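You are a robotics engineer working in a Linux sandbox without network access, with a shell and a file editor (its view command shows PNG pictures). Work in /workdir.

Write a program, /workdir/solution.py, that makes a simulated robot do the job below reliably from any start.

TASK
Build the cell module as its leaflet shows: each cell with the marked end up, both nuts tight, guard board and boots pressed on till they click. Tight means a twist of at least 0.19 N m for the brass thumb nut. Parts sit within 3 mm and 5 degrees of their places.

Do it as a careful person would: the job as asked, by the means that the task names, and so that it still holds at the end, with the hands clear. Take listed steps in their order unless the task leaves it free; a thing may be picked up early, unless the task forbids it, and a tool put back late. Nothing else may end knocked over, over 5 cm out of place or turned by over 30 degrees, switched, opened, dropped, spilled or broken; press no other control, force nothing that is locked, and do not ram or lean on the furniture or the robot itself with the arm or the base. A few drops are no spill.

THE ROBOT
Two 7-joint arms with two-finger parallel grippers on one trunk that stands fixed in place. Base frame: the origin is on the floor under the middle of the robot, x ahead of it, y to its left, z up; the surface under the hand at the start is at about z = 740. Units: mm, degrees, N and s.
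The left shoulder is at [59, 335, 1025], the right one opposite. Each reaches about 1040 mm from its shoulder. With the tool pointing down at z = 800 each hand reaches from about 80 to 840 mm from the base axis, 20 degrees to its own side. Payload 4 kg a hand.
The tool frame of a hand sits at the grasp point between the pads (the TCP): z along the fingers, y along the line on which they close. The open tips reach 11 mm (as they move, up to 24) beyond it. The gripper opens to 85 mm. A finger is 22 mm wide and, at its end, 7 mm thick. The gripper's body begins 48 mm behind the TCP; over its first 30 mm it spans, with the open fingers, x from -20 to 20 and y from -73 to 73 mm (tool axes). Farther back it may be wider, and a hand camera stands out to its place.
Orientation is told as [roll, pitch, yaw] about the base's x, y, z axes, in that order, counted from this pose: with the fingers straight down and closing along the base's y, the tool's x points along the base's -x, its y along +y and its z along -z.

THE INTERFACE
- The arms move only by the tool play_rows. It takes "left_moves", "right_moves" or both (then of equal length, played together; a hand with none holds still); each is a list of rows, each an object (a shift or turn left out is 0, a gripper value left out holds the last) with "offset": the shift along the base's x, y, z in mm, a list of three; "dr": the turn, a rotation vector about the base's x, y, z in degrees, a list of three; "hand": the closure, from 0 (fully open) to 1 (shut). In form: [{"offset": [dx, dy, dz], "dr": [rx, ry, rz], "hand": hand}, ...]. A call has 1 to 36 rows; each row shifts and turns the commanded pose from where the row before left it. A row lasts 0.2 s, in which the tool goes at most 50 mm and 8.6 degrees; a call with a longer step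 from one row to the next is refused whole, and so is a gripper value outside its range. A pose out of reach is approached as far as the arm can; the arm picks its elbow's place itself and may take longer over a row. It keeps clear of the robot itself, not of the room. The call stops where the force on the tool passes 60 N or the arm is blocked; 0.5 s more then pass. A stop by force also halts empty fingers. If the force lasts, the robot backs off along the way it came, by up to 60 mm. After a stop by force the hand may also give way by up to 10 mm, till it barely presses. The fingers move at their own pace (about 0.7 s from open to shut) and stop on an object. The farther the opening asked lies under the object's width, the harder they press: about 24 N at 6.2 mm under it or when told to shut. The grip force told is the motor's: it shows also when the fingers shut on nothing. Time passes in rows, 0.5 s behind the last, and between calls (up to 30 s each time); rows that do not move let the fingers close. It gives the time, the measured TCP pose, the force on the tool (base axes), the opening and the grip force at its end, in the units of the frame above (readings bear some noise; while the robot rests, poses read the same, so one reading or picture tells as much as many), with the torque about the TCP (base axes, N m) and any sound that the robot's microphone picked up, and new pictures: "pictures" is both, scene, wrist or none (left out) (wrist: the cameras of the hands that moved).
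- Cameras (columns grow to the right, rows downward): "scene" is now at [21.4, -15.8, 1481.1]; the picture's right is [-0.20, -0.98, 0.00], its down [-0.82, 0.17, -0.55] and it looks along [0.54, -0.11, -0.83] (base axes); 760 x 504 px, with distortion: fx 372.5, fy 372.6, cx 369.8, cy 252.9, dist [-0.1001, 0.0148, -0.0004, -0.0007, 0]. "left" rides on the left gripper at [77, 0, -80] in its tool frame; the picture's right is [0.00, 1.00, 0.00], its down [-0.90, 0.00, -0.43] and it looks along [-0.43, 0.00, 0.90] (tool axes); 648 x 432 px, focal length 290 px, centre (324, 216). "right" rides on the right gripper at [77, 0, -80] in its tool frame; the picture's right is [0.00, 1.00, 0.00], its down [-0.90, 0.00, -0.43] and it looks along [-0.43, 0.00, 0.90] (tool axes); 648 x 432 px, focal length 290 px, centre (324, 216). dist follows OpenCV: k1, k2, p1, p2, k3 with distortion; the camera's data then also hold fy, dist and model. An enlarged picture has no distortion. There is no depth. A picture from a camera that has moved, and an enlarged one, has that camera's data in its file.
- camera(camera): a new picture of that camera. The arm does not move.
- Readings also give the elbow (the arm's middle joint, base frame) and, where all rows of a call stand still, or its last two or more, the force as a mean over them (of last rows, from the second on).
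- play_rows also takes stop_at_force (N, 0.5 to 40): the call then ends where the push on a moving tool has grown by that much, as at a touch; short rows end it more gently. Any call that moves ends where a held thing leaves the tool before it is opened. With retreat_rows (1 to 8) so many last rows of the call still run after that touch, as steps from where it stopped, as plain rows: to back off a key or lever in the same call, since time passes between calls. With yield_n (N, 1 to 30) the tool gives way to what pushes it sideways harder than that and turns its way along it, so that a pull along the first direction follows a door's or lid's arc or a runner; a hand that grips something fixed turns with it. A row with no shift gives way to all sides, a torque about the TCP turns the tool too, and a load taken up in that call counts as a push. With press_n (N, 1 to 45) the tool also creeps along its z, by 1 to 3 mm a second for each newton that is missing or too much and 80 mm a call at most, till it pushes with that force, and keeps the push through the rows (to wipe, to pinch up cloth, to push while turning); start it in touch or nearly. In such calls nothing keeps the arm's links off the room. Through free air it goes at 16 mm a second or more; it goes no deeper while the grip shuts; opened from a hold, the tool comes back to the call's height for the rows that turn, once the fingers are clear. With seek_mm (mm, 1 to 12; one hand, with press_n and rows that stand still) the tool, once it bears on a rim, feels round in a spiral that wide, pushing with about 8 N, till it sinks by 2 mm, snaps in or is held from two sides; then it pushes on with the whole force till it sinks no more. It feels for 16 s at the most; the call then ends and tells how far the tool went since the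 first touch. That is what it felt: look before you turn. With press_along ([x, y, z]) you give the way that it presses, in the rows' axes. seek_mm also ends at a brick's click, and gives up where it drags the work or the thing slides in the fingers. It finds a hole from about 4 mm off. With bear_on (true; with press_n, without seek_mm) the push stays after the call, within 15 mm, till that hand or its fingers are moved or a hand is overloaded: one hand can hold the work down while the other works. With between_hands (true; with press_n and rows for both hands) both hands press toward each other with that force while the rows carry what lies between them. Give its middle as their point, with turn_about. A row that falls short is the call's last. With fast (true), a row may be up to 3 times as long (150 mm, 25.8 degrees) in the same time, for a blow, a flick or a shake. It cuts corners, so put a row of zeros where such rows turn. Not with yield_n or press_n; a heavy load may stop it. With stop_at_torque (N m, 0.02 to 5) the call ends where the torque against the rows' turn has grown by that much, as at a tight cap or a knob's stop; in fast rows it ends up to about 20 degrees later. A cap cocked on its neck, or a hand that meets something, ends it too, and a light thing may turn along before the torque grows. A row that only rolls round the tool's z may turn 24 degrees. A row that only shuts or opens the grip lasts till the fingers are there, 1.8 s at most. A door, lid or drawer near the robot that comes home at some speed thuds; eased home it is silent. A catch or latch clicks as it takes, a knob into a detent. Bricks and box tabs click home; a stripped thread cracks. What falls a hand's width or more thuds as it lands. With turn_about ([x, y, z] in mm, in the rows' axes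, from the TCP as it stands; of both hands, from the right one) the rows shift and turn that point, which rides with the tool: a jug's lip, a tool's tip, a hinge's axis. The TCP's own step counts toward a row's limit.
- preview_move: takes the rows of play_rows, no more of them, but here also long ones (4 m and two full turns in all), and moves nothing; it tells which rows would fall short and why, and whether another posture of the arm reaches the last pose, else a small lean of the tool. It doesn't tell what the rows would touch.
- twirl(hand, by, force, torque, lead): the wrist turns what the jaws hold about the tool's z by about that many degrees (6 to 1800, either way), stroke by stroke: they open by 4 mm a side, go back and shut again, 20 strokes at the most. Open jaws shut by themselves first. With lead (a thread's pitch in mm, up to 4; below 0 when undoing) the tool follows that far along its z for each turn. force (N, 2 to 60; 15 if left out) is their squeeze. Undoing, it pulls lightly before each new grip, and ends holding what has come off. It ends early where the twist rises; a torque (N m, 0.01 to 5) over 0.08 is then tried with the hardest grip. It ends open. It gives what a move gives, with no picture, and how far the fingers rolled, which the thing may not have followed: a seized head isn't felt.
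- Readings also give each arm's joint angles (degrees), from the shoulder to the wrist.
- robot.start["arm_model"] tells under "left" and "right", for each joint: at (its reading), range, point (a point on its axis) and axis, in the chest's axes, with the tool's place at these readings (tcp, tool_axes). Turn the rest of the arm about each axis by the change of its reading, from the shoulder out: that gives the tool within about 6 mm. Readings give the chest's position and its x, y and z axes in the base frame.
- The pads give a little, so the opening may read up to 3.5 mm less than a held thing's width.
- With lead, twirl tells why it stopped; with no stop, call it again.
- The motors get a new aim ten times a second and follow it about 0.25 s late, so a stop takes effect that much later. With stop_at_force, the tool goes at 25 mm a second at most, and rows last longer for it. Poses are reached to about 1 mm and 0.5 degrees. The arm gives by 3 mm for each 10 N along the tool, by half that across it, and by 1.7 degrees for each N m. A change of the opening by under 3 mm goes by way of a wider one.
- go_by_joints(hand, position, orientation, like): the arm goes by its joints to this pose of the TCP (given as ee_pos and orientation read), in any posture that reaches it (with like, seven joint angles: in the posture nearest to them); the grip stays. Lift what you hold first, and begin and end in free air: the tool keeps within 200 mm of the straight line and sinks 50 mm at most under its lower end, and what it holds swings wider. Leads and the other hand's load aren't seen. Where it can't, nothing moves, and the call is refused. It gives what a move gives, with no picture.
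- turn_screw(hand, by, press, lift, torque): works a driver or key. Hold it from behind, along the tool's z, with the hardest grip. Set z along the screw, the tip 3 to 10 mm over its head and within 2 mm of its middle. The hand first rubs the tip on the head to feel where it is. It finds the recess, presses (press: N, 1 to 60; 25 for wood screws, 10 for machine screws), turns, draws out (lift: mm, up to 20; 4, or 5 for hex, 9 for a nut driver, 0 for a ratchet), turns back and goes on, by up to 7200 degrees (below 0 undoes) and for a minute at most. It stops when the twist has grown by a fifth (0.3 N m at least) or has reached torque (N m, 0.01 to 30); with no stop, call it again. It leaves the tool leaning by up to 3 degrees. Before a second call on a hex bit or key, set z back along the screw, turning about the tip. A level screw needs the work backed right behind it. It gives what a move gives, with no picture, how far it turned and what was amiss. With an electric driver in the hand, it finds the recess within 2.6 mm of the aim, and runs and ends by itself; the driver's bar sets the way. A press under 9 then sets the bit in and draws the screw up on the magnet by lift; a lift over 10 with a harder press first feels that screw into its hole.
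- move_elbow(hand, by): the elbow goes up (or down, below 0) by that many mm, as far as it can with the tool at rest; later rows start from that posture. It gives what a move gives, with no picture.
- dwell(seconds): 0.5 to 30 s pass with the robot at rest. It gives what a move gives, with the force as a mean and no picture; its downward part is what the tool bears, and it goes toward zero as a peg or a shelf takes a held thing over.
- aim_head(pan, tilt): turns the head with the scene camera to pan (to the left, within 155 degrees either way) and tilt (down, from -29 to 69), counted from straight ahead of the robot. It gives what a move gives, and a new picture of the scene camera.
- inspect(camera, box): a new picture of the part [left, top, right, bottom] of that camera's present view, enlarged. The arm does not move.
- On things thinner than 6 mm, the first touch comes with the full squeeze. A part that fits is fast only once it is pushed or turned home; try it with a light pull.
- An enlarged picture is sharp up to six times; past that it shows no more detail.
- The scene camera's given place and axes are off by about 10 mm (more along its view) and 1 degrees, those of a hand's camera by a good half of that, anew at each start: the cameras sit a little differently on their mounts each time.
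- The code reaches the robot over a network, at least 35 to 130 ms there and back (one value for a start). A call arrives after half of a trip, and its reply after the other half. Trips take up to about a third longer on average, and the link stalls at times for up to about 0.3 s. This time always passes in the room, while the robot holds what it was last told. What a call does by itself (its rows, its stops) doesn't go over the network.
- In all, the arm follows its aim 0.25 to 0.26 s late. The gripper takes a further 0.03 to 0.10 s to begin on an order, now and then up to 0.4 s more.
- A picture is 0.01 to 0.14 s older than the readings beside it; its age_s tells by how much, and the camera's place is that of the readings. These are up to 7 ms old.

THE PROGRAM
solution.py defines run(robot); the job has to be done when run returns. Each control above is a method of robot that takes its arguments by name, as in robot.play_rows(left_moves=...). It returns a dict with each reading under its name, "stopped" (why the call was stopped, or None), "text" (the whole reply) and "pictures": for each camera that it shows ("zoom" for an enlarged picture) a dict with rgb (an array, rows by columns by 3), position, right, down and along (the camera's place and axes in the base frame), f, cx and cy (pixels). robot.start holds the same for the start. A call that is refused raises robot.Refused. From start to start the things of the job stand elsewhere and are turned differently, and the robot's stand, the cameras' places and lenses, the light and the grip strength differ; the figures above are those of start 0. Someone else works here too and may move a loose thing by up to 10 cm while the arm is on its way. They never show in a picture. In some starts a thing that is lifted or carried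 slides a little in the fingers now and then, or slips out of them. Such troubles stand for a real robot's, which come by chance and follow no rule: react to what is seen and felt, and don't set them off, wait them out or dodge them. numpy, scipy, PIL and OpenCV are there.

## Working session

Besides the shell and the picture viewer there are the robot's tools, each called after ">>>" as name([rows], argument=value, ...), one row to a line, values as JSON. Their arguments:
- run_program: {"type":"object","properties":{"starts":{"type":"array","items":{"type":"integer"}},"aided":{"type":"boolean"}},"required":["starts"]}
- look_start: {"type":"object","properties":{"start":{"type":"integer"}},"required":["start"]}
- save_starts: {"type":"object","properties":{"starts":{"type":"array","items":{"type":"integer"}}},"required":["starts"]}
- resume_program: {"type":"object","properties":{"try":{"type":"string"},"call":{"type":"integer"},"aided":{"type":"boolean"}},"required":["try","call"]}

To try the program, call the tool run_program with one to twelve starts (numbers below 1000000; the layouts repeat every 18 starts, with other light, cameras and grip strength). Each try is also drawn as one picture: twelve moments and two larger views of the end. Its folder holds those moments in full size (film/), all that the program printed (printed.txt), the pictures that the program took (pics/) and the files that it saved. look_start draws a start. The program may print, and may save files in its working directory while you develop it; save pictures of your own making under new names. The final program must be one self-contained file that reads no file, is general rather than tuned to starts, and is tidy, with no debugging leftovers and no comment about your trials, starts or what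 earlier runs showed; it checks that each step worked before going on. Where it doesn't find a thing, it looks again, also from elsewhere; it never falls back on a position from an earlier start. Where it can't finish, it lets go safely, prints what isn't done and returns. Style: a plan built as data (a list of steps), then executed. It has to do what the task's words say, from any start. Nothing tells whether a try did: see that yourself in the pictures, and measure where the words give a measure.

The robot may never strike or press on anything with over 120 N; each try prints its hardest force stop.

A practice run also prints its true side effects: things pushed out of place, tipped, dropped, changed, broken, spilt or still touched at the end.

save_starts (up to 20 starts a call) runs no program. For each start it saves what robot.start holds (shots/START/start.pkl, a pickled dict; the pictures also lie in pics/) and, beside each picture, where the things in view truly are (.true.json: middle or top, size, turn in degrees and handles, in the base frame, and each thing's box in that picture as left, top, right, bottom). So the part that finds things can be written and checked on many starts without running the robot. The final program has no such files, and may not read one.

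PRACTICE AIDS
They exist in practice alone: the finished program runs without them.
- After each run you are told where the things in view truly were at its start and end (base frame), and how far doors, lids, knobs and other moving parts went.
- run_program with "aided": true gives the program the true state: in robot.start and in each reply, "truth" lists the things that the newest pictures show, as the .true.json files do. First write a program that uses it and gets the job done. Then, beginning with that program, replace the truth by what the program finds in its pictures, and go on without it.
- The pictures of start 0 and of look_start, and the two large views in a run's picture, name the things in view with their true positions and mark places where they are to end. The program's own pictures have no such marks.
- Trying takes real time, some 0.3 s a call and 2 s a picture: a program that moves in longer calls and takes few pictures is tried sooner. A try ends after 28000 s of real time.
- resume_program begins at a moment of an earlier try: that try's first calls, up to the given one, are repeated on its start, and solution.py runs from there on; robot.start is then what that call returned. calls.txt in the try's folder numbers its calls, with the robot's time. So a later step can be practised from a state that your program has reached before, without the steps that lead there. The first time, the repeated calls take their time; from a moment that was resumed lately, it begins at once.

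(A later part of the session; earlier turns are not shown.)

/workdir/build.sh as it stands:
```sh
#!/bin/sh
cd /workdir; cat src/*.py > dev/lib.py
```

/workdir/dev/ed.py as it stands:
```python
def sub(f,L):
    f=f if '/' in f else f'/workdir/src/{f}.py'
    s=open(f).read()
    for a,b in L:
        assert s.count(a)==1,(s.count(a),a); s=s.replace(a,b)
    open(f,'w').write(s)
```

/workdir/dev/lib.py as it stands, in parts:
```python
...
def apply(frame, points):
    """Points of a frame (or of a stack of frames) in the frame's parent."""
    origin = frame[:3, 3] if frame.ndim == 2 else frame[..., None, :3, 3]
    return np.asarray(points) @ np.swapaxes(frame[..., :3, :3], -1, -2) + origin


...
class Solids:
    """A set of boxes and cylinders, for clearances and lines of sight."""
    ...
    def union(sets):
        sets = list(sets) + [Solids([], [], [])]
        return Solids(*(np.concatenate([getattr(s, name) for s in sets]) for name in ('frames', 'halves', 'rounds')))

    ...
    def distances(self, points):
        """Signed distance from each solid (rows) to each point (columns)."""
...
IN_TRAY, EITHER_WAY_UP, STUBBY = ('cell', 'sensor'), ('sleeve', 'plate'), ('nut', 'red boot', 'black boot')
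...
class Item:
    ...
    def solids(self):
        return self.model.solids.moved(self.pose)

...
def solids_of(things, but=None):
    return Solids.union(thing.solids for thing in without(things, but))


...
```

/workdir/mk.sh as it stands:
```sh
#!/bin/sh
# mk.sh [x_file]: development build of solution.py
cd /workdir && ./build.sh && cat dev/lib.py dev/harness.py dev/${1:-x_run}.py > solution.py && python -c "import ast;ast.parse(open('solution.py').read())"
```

```bash
cd /workdir/dev; cat ed.py; python - <<'EOF'
from ed import sub
sub('a_geom',[("""    def near(self, points, radius):
        keep = self.distances(np.reshape(points, (-1, 3))).min(axis=1) < radius
        return Solids(self.frames[keep], self.halves[keep], self.rounds[keep])
""","""    def subset(self, keep):
        return Solids(self.frames[keep], self.halves[keep], self.rounds[keep])

    def near(self, points, radius):
        return self.subset(self.distances(np.reshape(points, (-1, 3))).min(axis=1) < radius)
""")])
sub('c_vision',[("""        core, hollow = apply(self.pose, self.model.core), ('shirts', 'mat' if self.kind in IN_TRAY else None)
""","""        core, firm_shapes = apply(self.pose, self.model.core), {'shirts': 0, 'mat': 1 if self.kind in IN_TRAY else None}
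"""),("""        firm = solids_of(thing for thing in things if thing.kind not in hollow)
""","""        firm = Solids.union(thing.solids.subset(slice(firm_shapes.get(thing.kind))) for thing in things)
""")])
EOF
cd ..; ./mk.sh; cd dev; ulimit -v 2500000; timeout 550 python ph.py | awk '/->/{if ($0 !~ / 0.0 \[/) print; next} {print}'
```

```text
def sub(f,L):
    f=f if '/' in f else f'/workdir/src/{f}.py'
    s=open(f).read()
    for a,b in L:
        assert s.count(a)==1,(s.count(a),a); s=s.replace(a,b)
    open(f,'w').write(s)
[ 786. -130.  766.] 0 -> [ 784.8 -130.7  768.9] 1 0.32 [  0.66   0.46 557.  ] air 1.5 low 750.3
[462. 220. 749.] 90 -> [490.9 216.  751.7] 91 0.09 [  0.24   0.38 282.  ] air 6.0 low 748.5
[ 714. -288.  749.] 90 -> [ 714.4 -286.8  753.9] 75 0.05 [  0.15   0.34 277.  ] air 4.9 low 748.5
[ 754. -113.  749.] 90 -> [ 770.2 -141.8  760.7] 99 0.06 [  0.13   0.43 273.  ] air 1.7 low 754.8
[ 784. -130.  766.] 15 -> [ 784.8 -130.7  768.9] 1 0.32 [  0.66   0.47 554.  ] air 1.5 low 750.3
[ 786. -133.  766.] 15 -> [ 784.9 -130.7  768.9] 1 0.31 [  0.66   0.44 558.  ] air 1.5 low 750.3
[ 786. -126.  765.] 30 -> [ 788.2 -127.2  767.5] 37 0.13 [  0.19   0.66 576.  ] air 2.7 low 752.4
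[ 789. -133.  765.] 30 -> [ 796.2 -132.8  758.2] 31 0.3 [  0.37   0.78 485.  ] air 3.3 low 742.0
mat [624.4 -40.3 750. ] 0 0.59
bin [ 624.5 -602.2  782.5] 0 0.36
shirts [577.1 430.1 757. ] 0 0.3
leaflet [ 894.  -186.5  782.8] 60 0.62
base [446.6  -1.2 799.7] 2 0.61
cover [ 736.3 -200.6  763.7] 0 0.71
holder [736.1  13.7 760.3] 0 0.85
cell [312.  137.2 774.7] 0 0.68
cell [666.9 203.  780.4] 179 0.58
cell [614.4 202.8 780.3] 1 0.6
cell [668.5 148.2 780.1] 178 0.6
cell [561.5 202.8 780.3] 180 0.58
cell [562.  147.8 780.2] 1 0.6
cell [615.3 148.  780.2] 1 0.6
cell [508.9 147.9 780.2] 180 0.6
plate [634.3 -36.2 756.8] 0 0.78
plate [633.9  48.4 756.9] 1 0.79
board [ 656.6 -125.8  756.5] 1 0.66
sensor [ 784.8 -130.7  768.9] 1 0.32
nut [ 541.8 -327.7  752.8] 1 0.58
nut [ 559.  -171.   752.2] 2 0.54
red boot [ 627.9 -204.8  756.2] 3 0.75
black boot [ 672.6 -289.5  756.9] 3 0.74
sleeve [ 729.5 -315.3  771.3] 180 0.78
sleeve [ 636.8 -343.5  765. ] 0 0.82
```

```bash
cd /workdir/dev; ulimit -v 2500000; timeout 570 python det.py 0 1 2 3 4 5 6 7 8 9 10 11 12 13 14 15 16 17
```

```text
0 11+15s mat58 lea66 bas74 cov63 hol83 cel51 pla77 boa66 sen66 nut63 red73 bla73 sle67
1 12+12s mat59 lea58 bas68 cov55 hol83 cel61 ERR3 pla83 boa72 sen73 nut51 red61 bla69 sle53
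2 11+17s mat59 lea62 bas65 cov62 hol82 cel43 pla76 boa68 sen75 nut59 red75 bla68 sle75
3 13+17s mat55 lea62 bas70 cov61 hol80 cel44 pla78 boa69 sen62 nut57 red76 bla64 sle52 ERR99
4 11+12s mat56 lea56 bas64 cov61 hol82 cel57 pla77 boa70 sen62 nut56 red73 bla68 sle64
5 12+12s mat61 lea68 bas77 cov63 hol89 cel64 pla85 boa67 sen67 nut60 red77 bla70 sle50 ERR99
6 16+28s mat54 lea46 bas62 cov60 hol77 cel56 pla76 boa53 sen44 nut44 red60 bla56 sle56
7 13+28s mat54 lea50 bas44 cov59 hol70 cel51 pla63 boa45 sen55 nut40 red56 bla53 sle57
8 16+26s mat48 lea48 bas100 ERR99 MISSING cov49 ERR3 hol77 cel50 pla70 boa58 sen56 nut43 red66 bla58 sle46 ERR3
9 18+13s mat59 lea55 bas58 ERR3 cov63 hol77 cel46 pla78 boa70 sen59 ERR4 nut57 red61 bla66 sle63
10 12+19s mat51 lea45 bas68 cov53 hol71 cel34 ERR19 pla77 boa63 sen65 nut51 red61 bla60 sle59 ERR3
11 12+26s mat52 lea51 bas62 cov48 hol65 cel48 pla63 boa47 sen49 nut48 red50 bla40 sle49
12 16+18s mat55 lea55 bas63 cov63 hol68 cel43 ERR3 pla72 boa61 sen62 nut54 red71 bla72 sle49
13 12+21s mat56 lea56 bas66 cov54 hol77 cel55 pla72 boa56 sen62 nut57 red65 bla69 sle61 ERR4
14 12+24s mat57 lea55 bas68 cov58 hol78 cel43 ERR3 pla77 boa61 sen53 nut58 red62 bla60 sle62
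15 11+11s mat60 lea65 bas71 cov63 hol83 cel54 ERR3 pla74 boa72 sen62 nut59 red78 bla69 sle62
16 11+11s mat61 lea62 bas72 cov64 hol83 cel58 pla77 boa71 sen49 nut55 red70 bla73 sle74
17 12+19s mat57 lea54 bas70 cov54 hol74 cel60 pla77 boa54 sen66 nut52 red55 bla57 sle56
```

```bash
cd /workdir/dev; cp lib.py /tmp/lib_new.py; cp /tmp/clean_v1.py lib.py; ulimit -v 2500000; timeout 570 python det.py 3 5 8 10; cp /tmp/lib_new.py lib.py
```

```text
3 13+18s mat55 lea62 bas70 cov61 hol80 cel44 pla78 boa69 sen62 nut57 red76 bla64 sle52 ERR99
5 11+12s mat61 lea68 bas77 cov63 hol89 cel64 pla85 boa67 sen67 nut60 red77 bla70 sle50 ERR99
8 16+26s mat48 lea48 bas100 ERR99 MISSING cov49 ERR3 hol77 cel50 pla70 boa58 sen56 nut43 red66 bla58 sle46 ERR3
10 12+19s mat51 lea45 bas68 cov53 hol71 cel34 ERR19 pla77 boa63 sen65 nut51 red61 bla60 sle59 ERR3
```

```bash
cd /workdir; ./mk.sh; ls dev/KEEP 2>/dev/null; df -h /workdir | tail -1; du -sh runs
```

```text
dev/KEEP
/dev/vda        252G   18G   64G  23% /
17G	runs
```

>>> run_program(starts=[108,109,110,111,112,113,114,115,116,117])

```text
start 108: the program ran to its end; ended at 1384 s after 538 calls; force stops 0; side effects: none; picture: runs/037_start108/film.png
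truly, at the start (base frame, mm): module base middle [408.0, -58.0, 798.0], turned -165.0 degrees; temperature sensor middle [546.0, 96.0, 769.0], turned 177.0 degrees; teal cell middle [415.0, 150.0, 775.0], turned 172.0 degrees; teal cell middle [616.0, 150.0, 781.0], turned 137.0 degrees; teal cell middle [510.0, 150.0, 781.0], turned -176.0 degrees; teal cell middle [669.0, 205.0, 781.0], turned -129.0 degrees; teal cell middle [563.0, 150.0, 781.0], turned -82.0 degrees; teal cell middle [616.0, 205.0, 781.0], turned -35.0 degrees; teal cell middle [563.0, 205.0, 781.0], turned 12.0 degrees; teal cell middle [669.0, 150.0, 781.0], turned 59.0 degrees; spacer sleeve middle [360.0, -305.0, 765.0], turned 24.0 degrees; spacer sleeve middle [686.0, -346.0, 765.0], turned -119.0 degrees; upper cell holder middle [737.0, 15.0, 760.0], turned -90.0 degrees; copper bus plate middle [635.0, 50.0, 757.0], turned -90.0 degrees; copper bus plate middle [635.0, -35.0, 757.0], turned -90.0 degrees; clamp cover middle [737.0, -200.0, 764.0], turned -90.0 degrees
truly, at the end (base frame, mm): module base middle [408.0, -58.0, 798.0], turned -165.0 degrees; temperature sensor middle [408.0, -58.0, 778.0], turned -148.0 degrees; teal cell middle [400.0, -82.0, 790.0], turned -116.0 degrees; teal cell middle [389.0, -42.0, 790.0], turned -154.0 degrees; teal cell middle [416.0, -35.0, 791.0], turned 60.0 degrees; teal cell middle [427.0, -75.0, 791.0], turned -153.0 degrees; teal cell middle [454.0, -68.0, 791.0], turned 35.0 degrees; teal cell middle [443.0, -27.0, 791.0], turned -14.0 degrees; teal cell middle [362.0, -49.0, 789.0], turned -109.0 degrees; teal cell middle [373.0, -90.0, 789.0], turned 41.0 degrees; spacer sleeve middle [478.0, -40.0, 782.0], turned 38.0 degrees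; spacer sleeve middle [339.0, -77.0, 778.0], turned -49.0 degrees; upper cell holder middle [407.0, -59.0, 820.0], turned -165.0 degrees; copper bus plate middle [379.0, -67.0, 825.0], turned -165.0 degrees; copper bus plate middle [434.0, -51.0, 827.0], turned 15.0 degrees; clamp cover middle [407.0, -59.0, 835.0], turned 15.0 degrees
The module is built.

start 109: the program ran to its end; ended at 1404 s after 562 calls; force stops 0; side effects: none; picture: runs/037_start109/film.png
truly, at the start (base frame, mm): module base middle [462.0, -115.0, 798.0], turned 91.0 degrees; temperature sensor middle [713.0, 142.0, 769.0], turned -164.0 degrees; teal cell middle [349.0, 226.0, 775.0], turned 126.0 degrees; teal cell middle [631.0, 123.0, 781.0], turned 83.0 degrees; teal cell middle [559.0, 190.0, 781.0], turned -177.0 degrees; teal cell middle [718.0, 244.0, 781.0], turned -130.0 degrees; teal cell middle [612.0, 190.0, 781.0], turned -83.0 degrees; teal cell middle [665.0, 244.0, 781.0], turned -36.0 degrees; teal cell middle [612.0, 245.0, 781.0], turned 11.0 degrees; teal cell middle [718.0, 189.0, 781.0], turned 58.0 degrees; spacer sleeve middle [599.0, -129.0, 771.0], turned -15.0 degrees; spacer sleeve middle [654.0, -228.0, 771.0], turned 176.0 degrees; upper cell holder middle [784.0, 53.0, 760.0], turned -91.0 degrees; copper bus plate middle [683.0, 89.0, 757.0], turned -91.0 degrees; copper bus plate middle [682.0, 4.0, 757.0], turned -91.0 degrees; clamp cover middle [748.0, -164.0, 764.0], turned 83.0 degrees
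truly, at the end (base frame, mm): module base middle [461.0, -116.0, 798.0], turned 91.0 degrees; temperature sensor middle [462.0, -115.0, 778.0], turned 105.0 degrees; teal cell middle [440.0, -102.0, 789.0], turned 105.0 degrees; teal cell middle [483.0, -157.0, 792.0], turned -144.0 degrees; teal cell middle [482.0, -129.0, 792.0], turned 156.0 degrees; teal cell middle [481.0, -73.0, 791.0], turned 132.0 degrees; teal cell middle [482.0, -101.0, 792.0], turned 172.0 degrees; teal cell middle [441.0, -158.0, 789.0], turned -49.0 degrees; teal cell middle [440.0, -130.0, 789.0], turned 55.0 degrees; teal cell middle [439.0, -74.0, 789.0], turned -129.0 degrees; spacer sleeve middle [464.0, -187.0, 780.0], turned -19.0 degrees; spacer sleeve middle [460.0, -43.0, 780.0], turned -158.0 degrees; upper cell holder middle [459.0, -116.0, 819.0], turned -89.0 degrees; copper bus plate middle [459.0, -144.0, 826.0], turned -88.0 degrees; copper bus plate middle [458.0, -87.0, 826.0], turned 91.0 degrees; clamp cover middle [458.0, -116.0, 834.0], turned -88.0 degrees
The module is built.

start 110: the program ran to its end; ended at 1471 s after 555 calls; force stops 0; side effects: none; picture: runs/037_start110/film.png
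truly, at the start (base frame, mm): module base middle [393.0, 67.0, 798.0], turned -103.0 degrees; temperature sensor middle [503.0, 7.0, 769.0], turned 52.0 degrees; teal cell middle [445.0, 255.0, 775.0], turned 65.0 degrees; teal cell middle [616.0, 200.0, 781.0], turned 137.0 degrees; teal cell middle [510.0, 200.0, 781.0], turned -176.0 degrees; teal cell middle [669.0, 255.0, 781.0], turned -129.0 degrees; teal cell middle [589.0, -49.0, 781.0], turned -94.0 degrees; teal cell middle [616.0, 255.0, 781.0], turned -35.0 degrees; teal cell middle [563.0, 255.0, 781.0], turned 12.0 degrees; teal cell middle [669.0, 200.0, 781.0], turned 59.0 degrees; spacer sleeve middle [496.0, -37.0, 771.0], turned 32.0 degrees; spacer sleeve middle [571.0, 5.0, 771.0], turned -90.0 degrees; upper cell holder middle [737.0, 65.0, 760.0], turned -90.0 degrees; copper bus plate middle [635.0, 100.0, 757.0], turned -90.0 degrees; copper bus plate middle [635.0, 15.0, 757.0], turned -90.0 degrees; clamp cover middle [736.0, -164.0, 764.0], turned -111.0 degrees
truly, at the end (base frame, mm): module base middle [392.0, 67.0, 798.0], turned -103.0 degrees; temperature sensor middle [393.0, 67.0, 778.0], turned -96.0 degrees; teal cell middle [410.0, 49.0, 791.0], turned 72.0 degrees; teal cell middle [422.0, 104.0, 791.0], turned 125.0 degrees; teal cell middle [362.0, 31.0, 789.0], turned -179.0 degrees; teal cell middle [416.0, 76.0, 791.0], turned -75.0 degrees; teal cell middle [382.0, 113.0, 789.0], turned -65.0 degrees; teal cell middle [369.0, 58.0, 789.0], turned 128.0 degrees; teal cell middle [375.0, 86.0, 789.0], turned -28.0 degrees; teal cell middle [403.0, 21.0, 790.0], turned -22.0 degrees; spacer sleeve middle [410.0, 138.0, 781.0], turned 141.0 degrees; spacer sleeve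 middle [377.0, -3.0, 779.0], turned -100.0 degrees; upper cell holder middle [391.0, 67.0, 819.0], turned 77.0 degrees; copper bus plate middle [383.0, 39.0, 826.0], turned -103.0 degrees; copper bus plate middle [397.0, 95.0, 826.0], turned 76.0 degrees; clamp cover middle [390.0, 68.0, 834.0], turned 77.0 degrees
The module is built.

start 111: the program ran to its end; ended at 1511 s after 595 calls; force stops 0; side effects: none; picture: runs/037_start111/film.png
truly, at the start (base frame, mm): module base middle [419.0, -110.0, 798.0], turned -45.0 degrees; temperature sensor middle [563.0, 4.0, 769.0], turned -13.0 degrees; teal cell middle [425.0, 91.0, 750.0], turned -90.0 degrees; teal cell middle [616.0, 40.0, 781.0], turned 137.0 degrees; teal cell middle [510.0, 40.0, 781.0], turned -176.0 degrees; teal cell middle [669.0, 96.0, 781.0], turned -129.0 degrees; teal cell middle [563.0, 40.0, 781.0], turned -82.0 degrees; teal cell middle [616.0, 95.0, 781.0], turned -35.0 degrees; teal cell middle [563.0, 95.0, 781.0], turned 12.0 degrees; teal cell middle [669.0, 41.0, 781.0], turned 59.0 degrees; spacer sleeve middle [435.0, -380.0, 747.0], turned -77.0 degrees; spacer sleeve middle [668.0, -361.0, 771.0], turned 22.0 degrees; upper cell holder middle [738.0, -94.0, 760.0], turned -90.0 degrees; copper bus plate middle [636.0, -60.0, 757.0], turned -90.0 degrees; copper bus plate middle [637.0, -145.0, 757.0], turned -90.0 degrees; clamp cover middle [757.0, -344.0, 764.0], turned -95.0 degrees
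truly, at the end (base frame, mm): module base middle [419.0, -109.0, 798.0], turned -45.0 degrees; temperature sensor middle [419.0, -110.0, 778.0], turned 51.0 degrees; teal cell middle [444.0, -104.0, 791.0], turned -58.0 degrees; teal cell middle [414.0, -134.0, 791.0], turned -169.0 degrees; teal cell middle [424.0, -85.0, 790.0], turned -144.0 degrees; teal cell middle [394.0, -114.0, 790.0], turned -123.0 degrees; teal cell middle [374.0, -95.0, 789.0], turned -39.0 degrees; teal cell middle [403.0, -65.0, 789.0], turned -38.0 degrees; teal cell middle [434.0, -154.0, 792.0], turned -8.0 degrees; teal cell middle [464.0, -124.0, 792.0], turned 127.0 degrees; spacer sleeve middle [368.0, -59.0, 778.0], turned 156.0 degrees; upper cell holder middle [418.0, -109.0, 820.0], turned -45.0 degrees; copper bus plate middle [438.0, -129.0, 827.0], turned -45.0 degrees; copper bus plate middle [399.0, -89.0, 826.0], turned -45.0 degrees; clamp cover middle [418.0, -109.0, 835.0], turned 135.0 degrees; brass thumb nut middle [469.0, -159.0, 852.0], turned -100.0 degrees
The module is built.

start 112: the program ran to its end; ended at 1552 s after 607 calls; force stops 0; side effects: none; picture: runs/037_start112/film.png
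truly, at the start (base frame, mm): module base middle [464.0, -118.0, 798.0], turned -21.0 degrees; temperature sensor middle [486.0, 26.0, 746.0], turned 100.0 degrees; teal cell middle [545.0, 140.0, 781.0], turned -169.0 degrees; teal cell middle [632.0, 7.0, 781.0], turned -118.0 degrees; teal cell middle [560.0, 50.0, 781.0], turned -176.0 degrees; teal cell middle [719.0, 105.0, 781.0], turned -129.0 degrees; teal cell middle [588.0, 4.0, 781.0], turned -72.0 degrees; teal cell middle [666.0, 105.0, 781.0], turned -35.0 degrees; teal cell middle [613.0, 105.0, 781.0], turned 12.0 degrees; teal cell middle [719.0, 50.0, 781.0], turned 59.0 degrees; spacer sleeve middle [657.0, -425.0, 771.0], turned -120.0 degrees; spacer sleeve middle [475.0, -304.0, 765.0], turned -64.0 degrees; upper cell holder middle [796.0, -93.0, 760.0], turned 86.0 degrees; copper bus plate middle [685.0, -50.0, 757.0], turned -90.0 degrees; copper bus plate middle [685.0, -135.0, 757.0], turned -90.0 degrees; clamp cover middle [787.0, -300.0, 764.0], turned -90.0 degrees
truly, at the end (base frame, mm): module base middle [463.0, -119.0, 798.0], turned -21.0 degrees; temperature sensor middle [463.0, -119.0, 778.0], turned -176.0 degrees; teal cell middle [468.0, -144.0, 791.0], turned 105.0 degrees; teal cell middle [416.0, -124.0, 789.0], turned -15.0 degrees; teal cell middle [457.0, -94.0, 790.0], turned 67.0 degrees; teal cell middle [495.0, -154.0, 791.0], turned -139.0 degrees; teal cell middle [431.0, -85.0, 789.0], turned -144.0 degrees; teal cell middle [483.0, -104.0, 791.0], turned -123.0 degrees; teal cell middle [442.0, -134.0, 790.0], turned 25.0 degrees; teal cell middle [509.0, -114.0, 791.0], turned 109.0 degrees; spacer sleeve middle [395.0, -94.0, 778.0], turned -72.0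 degrees; spacer sleeve middle [530.0, -145.0, 782.0], turned -85.0 degrees; upper cell holder middle [462.0, -119.0, 820.0], turned 159.0 degrees; copper bus plate middle [488.0, -128.0, 827.0], turned -21.0 degrees; copper bus plate middle [436.0, -109.0, 825.0], turned 159.0 degrees; clamp cover middle [461.0, -118.0, 835.0], turned -20.0 degrees
The module is built.

start 113: the program ran to its end; ended at 1468 s after 600 calls; force stops 0; side effects: none; picture: runs/037_start113/film.png
truly, at the start (base frame, mm): module base middle [514.0, -15.0, 799.0], turned -173.0 degrees; temperature sensor middle [765.0, 241.0, 769.0], turned -60.0 degrees; teal cell middle [562.0, 239.0, 781.0], turned 164.0 degrees; teal cell middle [702.0, 99.0, 781.0], turned -89.0 degrees; teal cell middle [560.0, 150.0, 781.0], turned -176.0 degrees; teal cell middle [719.0, 205.0, 781.0], turned -129.0 degrees; teal cell middle [595.0, 109.0, 781.0], turned 35.0 degrees; teal cell middle [666.0, 205.0, 781.0], turned -35.0 degrees; teal cell middle [613.0, 205.0, 781.0], turned 12.0 degrees; teal cell middle [719.0, 150.0, 781.0], turned 59.0 degrees; spacer sleeve middle [427.0, -159.0, 765.0], turned 3.0 degrees; spacer sleeve middle [869.0, -166.0, 747.0], turned -97.0 degrees; upper cell holder middle [787.0, 15.0, 760.0], turned -90.0 degrees; copper bus plate middle [685.0, 50.0, 757.0], turned -90.0 degrees; copper bus plate middle [685.0, -35.0, 757.0], turned -90.0 degrees; clamp cover middle [787.0, -200.0, 764.0], turned -90.0 degrees
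truly, at the end (base frame, mm): module base middle [509.0, -16.0, 799.0], turned -174.0 degrees; temperature sensor middle [510.0, -16.0, 779.0], turned 154.0 degrees; teal cell middle [493.0, 4.0, 790.0], turned -88.0 degrees; teal cell middle [497.0, -38.0, 791.0], turned -156.0 degrees; teal cell middle [521.0, 6.0, 791.0], turned -134.0 degrees; teal cell middle [465.0, 1.0, 789.0], turned -81.0 degrees; teal cell middle [549.0, 9.0, 792.0], turned 109.0 degrees; teal cell middle [553.0, -32.0, 793.0], turned 25.0 degrees; teal cell middle [525.0, -35.0, 792.0], turned 30.0 degrees; teal cell middle [470.0, -41.0, 790.0], turned 67.0 degrees; spacer sleeve middle [581.0, -8.0, 783.0], turned -37.0 degrees; spacer sleeve middle [438.0, -23.0, 778.0], turned 54.0 degrees; upper cell holder middle [509.0, -16.0, 820.0], turned 6.0 degrees; copper bus plate middle [536.0, -14.0, 828.0], turned 6.0 degrees; copper bus plate middle [481.0, -19.0, 826.0], turned 6.0 degrees; clamp cover middle [508.0, -16.0, 835.0], turned 6.0 degrees
The module is built.

start 114: the program ran to its end; ended at 1556 s after 630 calls; force stops 0; side effects: none; picture: runs/037_start114/film.png
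truly, at the start (base frame, mm): module base middle [508.0, -58.0, 801.0], turned 76.0 degrees; temperature sensor middle [834.0, 201.0, 763.0], turned -95.0 degrees; teal cell middle [384.0, 97.0, 775.0], turned -73.0 degrees; teal cell middle [616.0, 100.0, 781.0], turned 137.0 degrees; teal cell middle [510.0, 100.0, 781.0], turned -176.0 degrees; teal cell middle [669.0, 155.0, 781.0], turned -129.0 degrees; teal cell middle [563.0, 100.0, 781.0], turned -82.0 degrees; teal cell middle [616.0, 155.0, 781.0], turned -35.0 degrees; teal cell middle [563.0, 155.0, 781.0], turned 12.0 degrees; teal cell middle [669.0, 100.0, 781.0], turned 59.0 degrees; spacer sleeve middle [625.0, -391.0, 765.0], turned 32.0 degrees; spacer sleeve middle [423.0, -256.0, 765.0], turned -1.0 degrees; upper cell holder middle [737.0, -35.0, 760.0], turned -90.0 degrees; copper bus plate middle [635.0, 0.0, 757.0], turned -90.0 degrees; copper bus plate middle [635.0, -85.0, 757.0], turned -90.0 degrees; clamp cover middle [739.0, -235.0, 764.0], turned 76.0 degrees
truly, at the end (base frame, mm): module base middle [508.0, -58.0, 801.0], turned 76.0 degrees; temperature sensor middle [508.0, -57.0, 781.0], turned 171.0 degrees; teal cell middle [519.0, -104.0, 793.0], turned -45.0 degrees; teal cell middle [478.0, -94.0, 793.0], turned 143.0 degrees; teal cell middle [539.0, -22.0, 793.0], turned 12.0 degrees; teal cell middle [485.0, -67.0, 793.0], turned 110.0 degrees; teal cell middle [532.0, -49.0, 793.0], turned 7.0 degrees; teal cell middle [492.0, -39.0, 793.0], turned 59.0 degrees; teal cell middle [526.0, -77.0, 793.0], turned -174.0 degrees; teal cell middle [498.0, -12.0, 793.0], turned 123.0 degrees; spacer sleeve middle [491.0, -128.0, 783.0], turned -153.0 degrees; spacer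 sleeve middle [526.0, 12.0, 783.0], turned 68.0 degrees; upper cell holder middle [509.0, -57.0, 822.0], turned -104.0 degrees; copper bus plate middle [502.0, -85.0, 829.0], turned -104.0 degrees; copper bus plate middle [516.0, -30.0, 829.0], turned -104.0 degrees; clamp cover middle [509.0, -57.0, 837.0], turned -104.0 degrees
The module is built.

start 115: the program ran to its end; ended at 1362 s after 536 calls; force stops 0; side effects: none; picture: runs/037_start115/film.png
truly, at the start (base frame, mm): module base middle [438.0, -6.0, 798.0], turned 105.0 degrees; temperature sensor middle [567.0, -81.0, 769.0], turned -3.0 degrees; teal cell middle [441.0, 194.0, 775.0], turned -31.0 degrees; teal cell middle [616.0, 150.0, 781.0], turned 137.0 degrees; teal cell middle [510.0, 150.0, 781.0], turned -176.0 degrees; teal cell middle [669.0, 205.0, 781.0], turned -129.0 degrees; teal cell middle [569.0, 31.0, 781.0], turned -158.0 degrees; teal cell middle [616.0, 205.0, 781.0], turned -35.0 degrees; teal cell middle [563.0, 205.0, 781.0], turned 12.0 degrees; teal cell middle [669.0, 150.0, 781.0], turned 59.0 degrees; spacer sleeve middle [712.0, -320.0, 771.0], turned 164.0 degrees; spacer sleeve middle [675.0, -217.0, 771.0], turned 147.0 degrees; upper cell holder middle [737.0, 15.0, 760.0], turned -90.0 degrees; copper bus plate middle [635.0, 50.0, 757.0], turned -90.0 degrees; copper bus plate middle [635.0, -35.0, 757.0], turned -90.0 degrees; clamp cover middle [472.0, -252.0, 761.0], turned 18.0 degrees
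truly, at the end (base frame, mm): module base middle [437.0, -6.0, 798.0], turned 105.0 degrees; temperature sensor middle [438.0, -6.0, 778.0], turned 31.0 degrees; teal cell middle [414.0, 2.0, 789.0], turned -42.0 degrees; teal cell middle [454.0, 13.0, 791.0], turned -168.0 degrees; teal cell middle [461.0, -14.0, 791.0], turned 48.0 degrees; teal cell middle [447.0, 40.0, 791.0], turned 152.0 degrees; teal cell middle [468.0, -41.0, 792.0], turned -31.0 degrees; teal cell middle [428.0, -51.0, 790.0], turned -69.0 degrees; teal cell middle [421.0, -25.0, 790.0], turned -128.0 degrees; teal cell middle [407.0, 29.0, 789.0], turned -10.0 degrees; spacer sleeve middle [420.0, 64.0, 779.0], turned -121.0 degrees; spacer sleeve middle [456.0, -76.0, 781.0], turned -162.0 degrees; upper cell holder middle [436.0, -6.0, 820.0], turned 105.0 degrees; copper bus plate middle [428.0, 21.0, 826.0], turned -75.0 degrees; copper bus plate middle [443.0, -33.0, 827.0], turned -75.0 degrees; clamp cover middle [435.0, -6.0, 835.0], turned -75.0 degrees
The module is built.

start 116: the program ran to its end; ended at 1564 s after 627 calls; force stops 0; side effects: none; picture: runs/037_start116/film.png
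truly, at the start (base frame, mm): module base middle [472.0, -75.0, 798.0], turned 1.0 degrees; temperature sensor middle [491.0, 50.0, 763.0], turned 147.0 degrees; teal cell middle [446.0, 193.0, 775.0], turned 72.0 degrees; teal cell middle [690.0, 156.0, 781.0], turned 86.0 degrees; teal cell middle [560.0, 200.0, 781.0], turned -176.0 degrees; teal cell middle [719.0, 255.0, 781.0], turned -129.0 degrees; teal cell middle [616.0, 153.0, 781.0], turned -135.0 degrees; teal cell middle [666.0, 255.0, 781.0], turned -35.0 degrees; teal cell middle [613.0, 255.0, 781.0], turned 12.0 degrees; teal cell middle [719.0, 200.0, 781.0], turned 59.0 degrees; spacer sleeve middle [836.0, -126.0, 771.0], turned 96.0 degrees; spacer sleeve middle [668.0, -265.0, 771.0], turned 120.0 degrees; upper cell holder middle [787.0, 65.0, 760.0], turned -90.0 degrees; copper bus plate middle [685.0, 100.0, 757.0], turned -90.0 degrees; copper bus plate middle [685.0, 15.0, 757.0], turned -90.0 degrees; clamp cover middle [787.0, -150.0, 764.0], turned -90.0 degrees
truly, at the end (base frame, mm): module base middle [472.0, -75.0, 798.0], turned 1.0 degrees; temperature sensor middle [473.0, -75.0, 778.0], turned 133.0 degrees; teal cell middle [486.0, -54.0, 791.0], turned -18.0 degrees; teal cell middle [431.0, -97.0, 789.0], turned -152.0 degrees; teal cell middle [459.0, -96.0, 790.0], turned 107.0 degrees; teal cell middle [515.0, -96.0, 791.0], turned -101.0 degrees; teal cell middle [430.0, -55.0, 789.0], turned -8.0 degrees; teal cell middle [487.0, -96.0, 791.0], turned -44.0 degrees; teal cell middle [458.0, -54.0, 790.0], turned 37.0 degrees; teal cell middle [514.0, -54.0, 791.0], turned 42.0 degrees; spacer sleeve middle [545.0, -74.0, 782.0], turned -85.0 degrees; spacer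 sleeve middle [401.0, -76.0, 778.0], turned 175.0 degrees; upper cell holder middle [472.0, -76.0, 820.0], turned 1.0 degrees; copper bus plate middle [444.0, -77.0, 825.0], turned 1.0 degrees; copper bus plate middle [499.0, -75.0, 827.0], turned 1.0 degrees; clamp cover middle [471.0, -76.0, 835.0], turned 1.0 degrees
The module is built.

start 117: the program ran to its end; ended at 1440 s after 570 calls; force stops 0; side effects: none; picture: runs/037_start117/film.png
truly, at the start (base frame, mm): module base middle [487.0, 34.0, 798.0], turned -175.0 degrees; temperature sensor middle [462.0, 119.0, 763.0], turned 71.0 degrees; teal cell middle [566.0, 202.0, 781.0], turned 90.0 degrees; teal cell middle [668.0, 104.0, 781.0], turned -90.0 degrees; teal cell middle [566.0, 147.0, 781.0], turned -176.0 degrees; teal cell middle [725.0, 203.0, 781.0], turned -129.0 degrees; teal cell middle [619.0, 147.0, 781.0], turned -82.0 degrees; teal cell middle [672.0, 202.0, 781.0], turned -35.0 degrees; teal cell middle [619.0, 202.0, 781.0], turned 12.0 degrees; teal cell middle [725.0, 148.0, 781.0], turned 59.0 degrees; spacer sleeve middle [392.0, -252.0, 765.0], turned 81.0 degrees; spacer sleeve middle [562.0, -186.0, 771.0], turned 124.0 degrees; upper cell holder middle [786.0, -10.0, 760.0], turned -87.0 degrees; copper bus plate middle [692.0, 47.0, 757.0], turned -90.0 degrees; copper bus plate middle [692.0, -38.0, 757.0], turned -90.0 degrees; clamp cover middle [794.0, -202.0, 764.0], turned -90.0 degrees
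truly, at the end (base frame, mm): module base middle [487.0, 34.0, 798.0], turned -175.0 degrees; temperature sensor middle [487.0, 34.0, 778.0], turned 143.0 degrees; teal cell middle [527.0, 58.0, 791.0], turned 18.0 degrees; teal cell middle [530.0, 17.0, 791.0], turned 0.0 degrees; teal cell middle [503.0, 14.0, 791.0], turned -122.0 degrees; teal cell middle [443.0, 51.0, 789.0], turned 13.0 degrees; teal cell middle [475.0, 12.0, 790.0], turned 77.0 degrees; teal cell middle [471.0, 53.0, 790.0], turned 25.0 degrees; teal cell middle [499.0, 56.0, 791.0], turned 16.0 degrees; teal cell middle [447.0, 9.0, 789.0], turned -54.0 degrees; spacer sleeve middle [415.0, 28.0, 778.0], turned -127.0 degrees; spacer sleeve middle [559.0, 40.0, 782.0], turned 162.0 degrees; upper cell holder middle [486.0, 34.0, 820.0], turned -175.0 degrees; copper bus plate middle [514.0, 35.0, 827.0], turned -175.0 degrees; copper bus plate middle [457.0, 32.0, 825.0], turned -175.0 degrees; clamp cover middle [485.0, 34.0, 835.0], turned 5.0 degrees
The module is built.
```

```bash
cd /workdir; N=20 W=170 ./sm 037 | grep -v "END real\|module is built"; sed -n 120,200p dev/harness.py; cat dev/x_run.py
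```

```text
== 037_start108
: STOCK 68 5 gone [] new [] missing [] 
19: FINAL nut[-72.6 -0.4 99.3] nut[71.7 0.1 99.4] board[-0.6 0. 103.5] red boot[100.5 -26.2 16.3] black boot[-101.4 -26.4 16.2]
== 037_start109
0: PRINT temperature sensor: the sensor is not seen in its seat
0: STOCK 101 10 gone [] new [] missing [] 
19: FINAL nut[-72.8 -0.7 99.2] nut[71.2 -0.8 99.4] board[-1.4 -0.4 103.5] red boot[100.1 -26.9 15.9] black boot[-102.2 -26.3 15.6]
== 037_start110
0: PRINT temperature sensor: the sensor is not seen in its seat
0: STOCK 106 10 gone [] new [] missing [] 
19: FINAL nut[-73.2 0.4 99.5] nut[70.7 0.9 99.2] board[-1.4 0.1 103.7] red boot[100.1 -25.1 15.5] black boot[-101.8 -26.3 16.7]
== 037_start111
: STOCK 83 10 gone [] new [] missing [] 
: STOCK 94 5 gone [] new [] missing [] 
10: PRINT spacer sleeve: the sleeve is not seen in its seat
10: STOCK 353 5 gone [] new [] missing [] 
19: PRINT black boot: the fingers did not get hold of the black boot
19: STOCK 560 5 gone [black boot[674. -314. 757.]6] new [black boot[739. -289. 756.]1] missing [] 
19: FINAL nut[-72.7 0.2 100.] nut[71.5 -0.4 100.] board[-0.6 -0.1 104.1] red boot[100.5 -26.8 17.] black boot[-101.5 -26. 17.]
== 037_start112
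: STOCK 83 10 gone [] new [] missing [] 
0: PRINT temperature sensor: the sensor is not seen in its seat
0: STOCK 132 10 gone [] new [] missing [] 
19: FINAL nut[-72.9 -0.2 99.8] nut[71.3 -0.6 99.4] board[-1. -0.1 103.8] red boot[100.3 -26.2 15.4] black boot[-102.2 -26.5 16.4]
== 037_start113
: STOCK 68 5 gone [] new [] missing [] 
16: PRINT thumb nut: the nut does not go in
16: STOCK 493 5 gone [] new [] missing [] 
19: FINAL nut[-72.4 -0.4 100.2] nut[72. -0.2 98.4] board[-1. -0.2 103.5] red boot[99.9 -26. 14.2] black boot[-103.3 -25. 14.4]
== 037_start114
2: PRINT cell with + up: the cell slipped out of the fingers
2: STOCK 121 5 gone [cell[617. 156. 801.]3] new [cell[638. 134. 767.]92] missing [] 
12: PRINT bus plate: the right arm fell short by 117 mm (stopped in row 8 (right hand): the held thing left the tool; the commanded pose is now the measured one)
12: STOCK 396 10 gone [plate[634. -84. 833.]10] new [plate[628. -79. 757.]0] missing [] 
19:   #577 t1442 r 36 [-198.3 206.1 100.4] F [-0.2 0.9 0.9] w9.2 L[-181. -155.2 127.3][-7.7 14. 112.] [5. 37. -1. 81. 1. 57. 12.] STOP stopped in row 20 (right hand): the
19: PRINT black boot: the black boot slipped out of the fingers
19: STOCK 589 5 gone [black boot[607. -274. 886.]44] new [black boot[663. -256. 754.]86] missing [] 
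19: FINAL nut[-73.1 0.6 99.9] nut[71.1 0.5 99.8] board[-0.6 0.2 103.9] red boot[100. -26. 17.1] black boot[-102.2 -26. 16.7]
== 037_start115
11: PRINT upper holder: the holder is no longer where it was
11: STOCK 317 10 gone [holder[737. 13. 760.]5] new [holder[731. -46. 760.]0] missing [] 
19: FINAL nut[-71.7 -0.2 99.6] nut[72.5 -0.1 99.7] board[0.2 0.5 103.7] red boot[101.5 -26. 16.8] black boot[-100.6 -26. 16.6]
== 037_start116
: STOCK 68 5 gone [] new [] missing [] 
4: PRINT cell with + up: the cell slipped out of the fingers
4: STOCK 186 10 gone [cell[460. 89. 880.]13] new [cell[448. 193. 775.]1] missing [] 
4: STOCK 198 5 gone [] new [] missing [] 
19: PRINT black boot: the black boot is no longer where it was
19: STOCK 593 5 gone [black boot[708. -194. 758.]7] new [black boot[736. -248. 756.]1] missing [] 
19: FINAL nut[-72. 0.4 99.9] nut[72. 0.3 99.9] board[-0. -0.1 104.1] red boot[101.2 -25.2 16.4] black boot[-100.8 -25.8 17.1]
== 037_start117
13: PRINT bus plate: the plate slipped out of the fingers
13: STOCK 387 10 gone [plate[460. 31. 872.]2] new [plate[472. 33. 835.]2] missing [] 
19: FINAL nut[-72.3 -0.5 99.6] nut[72. -0.5 99.7] board[0.3 -0.6 103.8] red boot[101.1 -26.5 16.9] black boot[-101.3 -25.9 15.9]
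    s = LOG['resume']
    if s:
        b.things = [Item(*t) for t in s['things']]; b.module = [b.things[i] for i in s['module']]; b.middle = s['middle']; LOG['n'] = s['n']
        for c, (corr, bal) in zip(b.rig.cameras, s['cams']): c.correction, c.balance = corr, bal
    else:
        _first_survey(b)
        for t in b.things: log(t.kind, t.centre, yawtilt(t.pose))
Bench.first_survey = first_survey
_follow = Arm.follow
def follow(self, poses, opening=None):
    rng, done = LOG.get('rng'), LOG.setdefault('dropped', set())
    if rng and self.load and len(poses) > 6 and sys._getframe(1).f_code.co_name == 'travel' and LOG['step'] not in done:
        done.add(LOG['step'])
        if rng.random() < LOG['chance'].get(self.load.kind, LOG['chance']['*']):
            k = int(rng.integers(1, len(poses) - 1)); poses = [*poses, poses[-1], poses[-1]][:k + 4]
            rows = [{'offset': (b - a)[:3, 3].tolist(), 'dr': rotvec(b[:3, :3] @ a[:3, :3].T).tolist()} for a, b in zip(poses, poses[1:])]
            rows[k - 1]['hand'] = 1 - min(self.width + 6, 85) / 85
            if len(rows) > 36: self.rig.call('play_rows', **{self.name + '_moves': rows[:-36]})
            self.rig.call('play_rows', **{self.name + '_moves': rows[-36:]}); self.follow_load()
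            lost, self.load = self.load, None
            raise Trouble(f'INJECTED drop {lost.kind} {apply(inverse(LOG["B"].bench.base.pose), lost.centre).round()}')
    _follow(self, poses, opening)
Arm.follow = follow
_run = run
def run(robot):
    LOG['out'] = open('out.txt', 'w'); cv2.setNumThreads(1)
    if 'chance' in LOG and robot.start['time'] < 1: LOG['rng'] = np.random.default_rng(int(1000 * robot.start['left_ee_pos'][0] + 10 * robot.start['right_ee_pos'][2]))
    if 'rng' in LOG and LOG['rng'].random() < 0.5: LOG['chance']['cell'] = 0
    try:
        _run(robot); after(LOG['B'])
    except Exception:
        log('CRASH', traceback.format_exc())
    log(f"END real {time.time() - LOG['t0']:.0f}s cpu {time.process_time():.0f}s")
def after(B):
    b = B.bench; arm = B.rig.arms[int(b.base.centre[1] < 0)]
    views = b.tour(arm, [(b.base.pose[:3, 3] + 60 * Z, h, 40) for h in (0, -90, 180, 90)], 280)
    for t in B.rig.readings.get('truth') or []: log('TRUE', t['name'], apply(inverse(b.base.pose), t['centre']).round(1), t['tilt'])
    for t in b.module[-5:]: _refine([[t]], views, b.things, FAR, (3, 3, 3, .1, .1, .1))
    log('FINAL', *[f'{t.kind}{(inverse(b.base.pose) @ t.pose)[:3, 3].round(1)}' for t in b.module[-5:]])
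    cv2.imwrite('final.jpg', np.hstack([v.rgb[:, :, ::-1] for v in views]))
    for nut in [t for t in b.module if t.kind == 'nut'] * LOG.get('retest', 0):
        B.planner.tried.clear(); arm = B.grip_in_place(nut, PLAN[15]); arm.load = None
        def tell(*a):
            arm.view(nut)
            log('RETEST', *a, [{k: v for k, v in t.items() if k not in ('box', 'size')} for t in B.rig.readings.get('truth') or [] if 'nut' in t['name'] and length(nut.centre - t['centre']) < 20])
        arm.set_fingers(35); tell('before')
        for q in (0.1, 0.15, 0.2, 0.25, 0.3):
            arm.set_fingers(0); p0 = arm.pose; t0 = arm.read('ft_torque')[2]
            r = arm.play([p0 @ pose(axes=rot(0.8 * k * Z)) for k in range(30)], stop_at_torque=q)
            rolled, t1 = gap(p0, arm.pose)[1], arm.read('ft_torque')[2]
            arm.set_fingers(35); arm.move(p0); log('SLOW', f"<{q}{'!' if r['stopped'] else ' '}{rolled:.0f} {t0:.2f} {t1:.2f}>"); tell(q)
        for q in (0.27, 0.5):
            r = B.rig.call('twirl', hand=arm.name, by=90, torque=q, lead=PITCH); tell(q, r['stopped'], r['fingers rolled'])
        arm.move(shifted(arm.pose, 50 * Z), 15)
    b.park()
```

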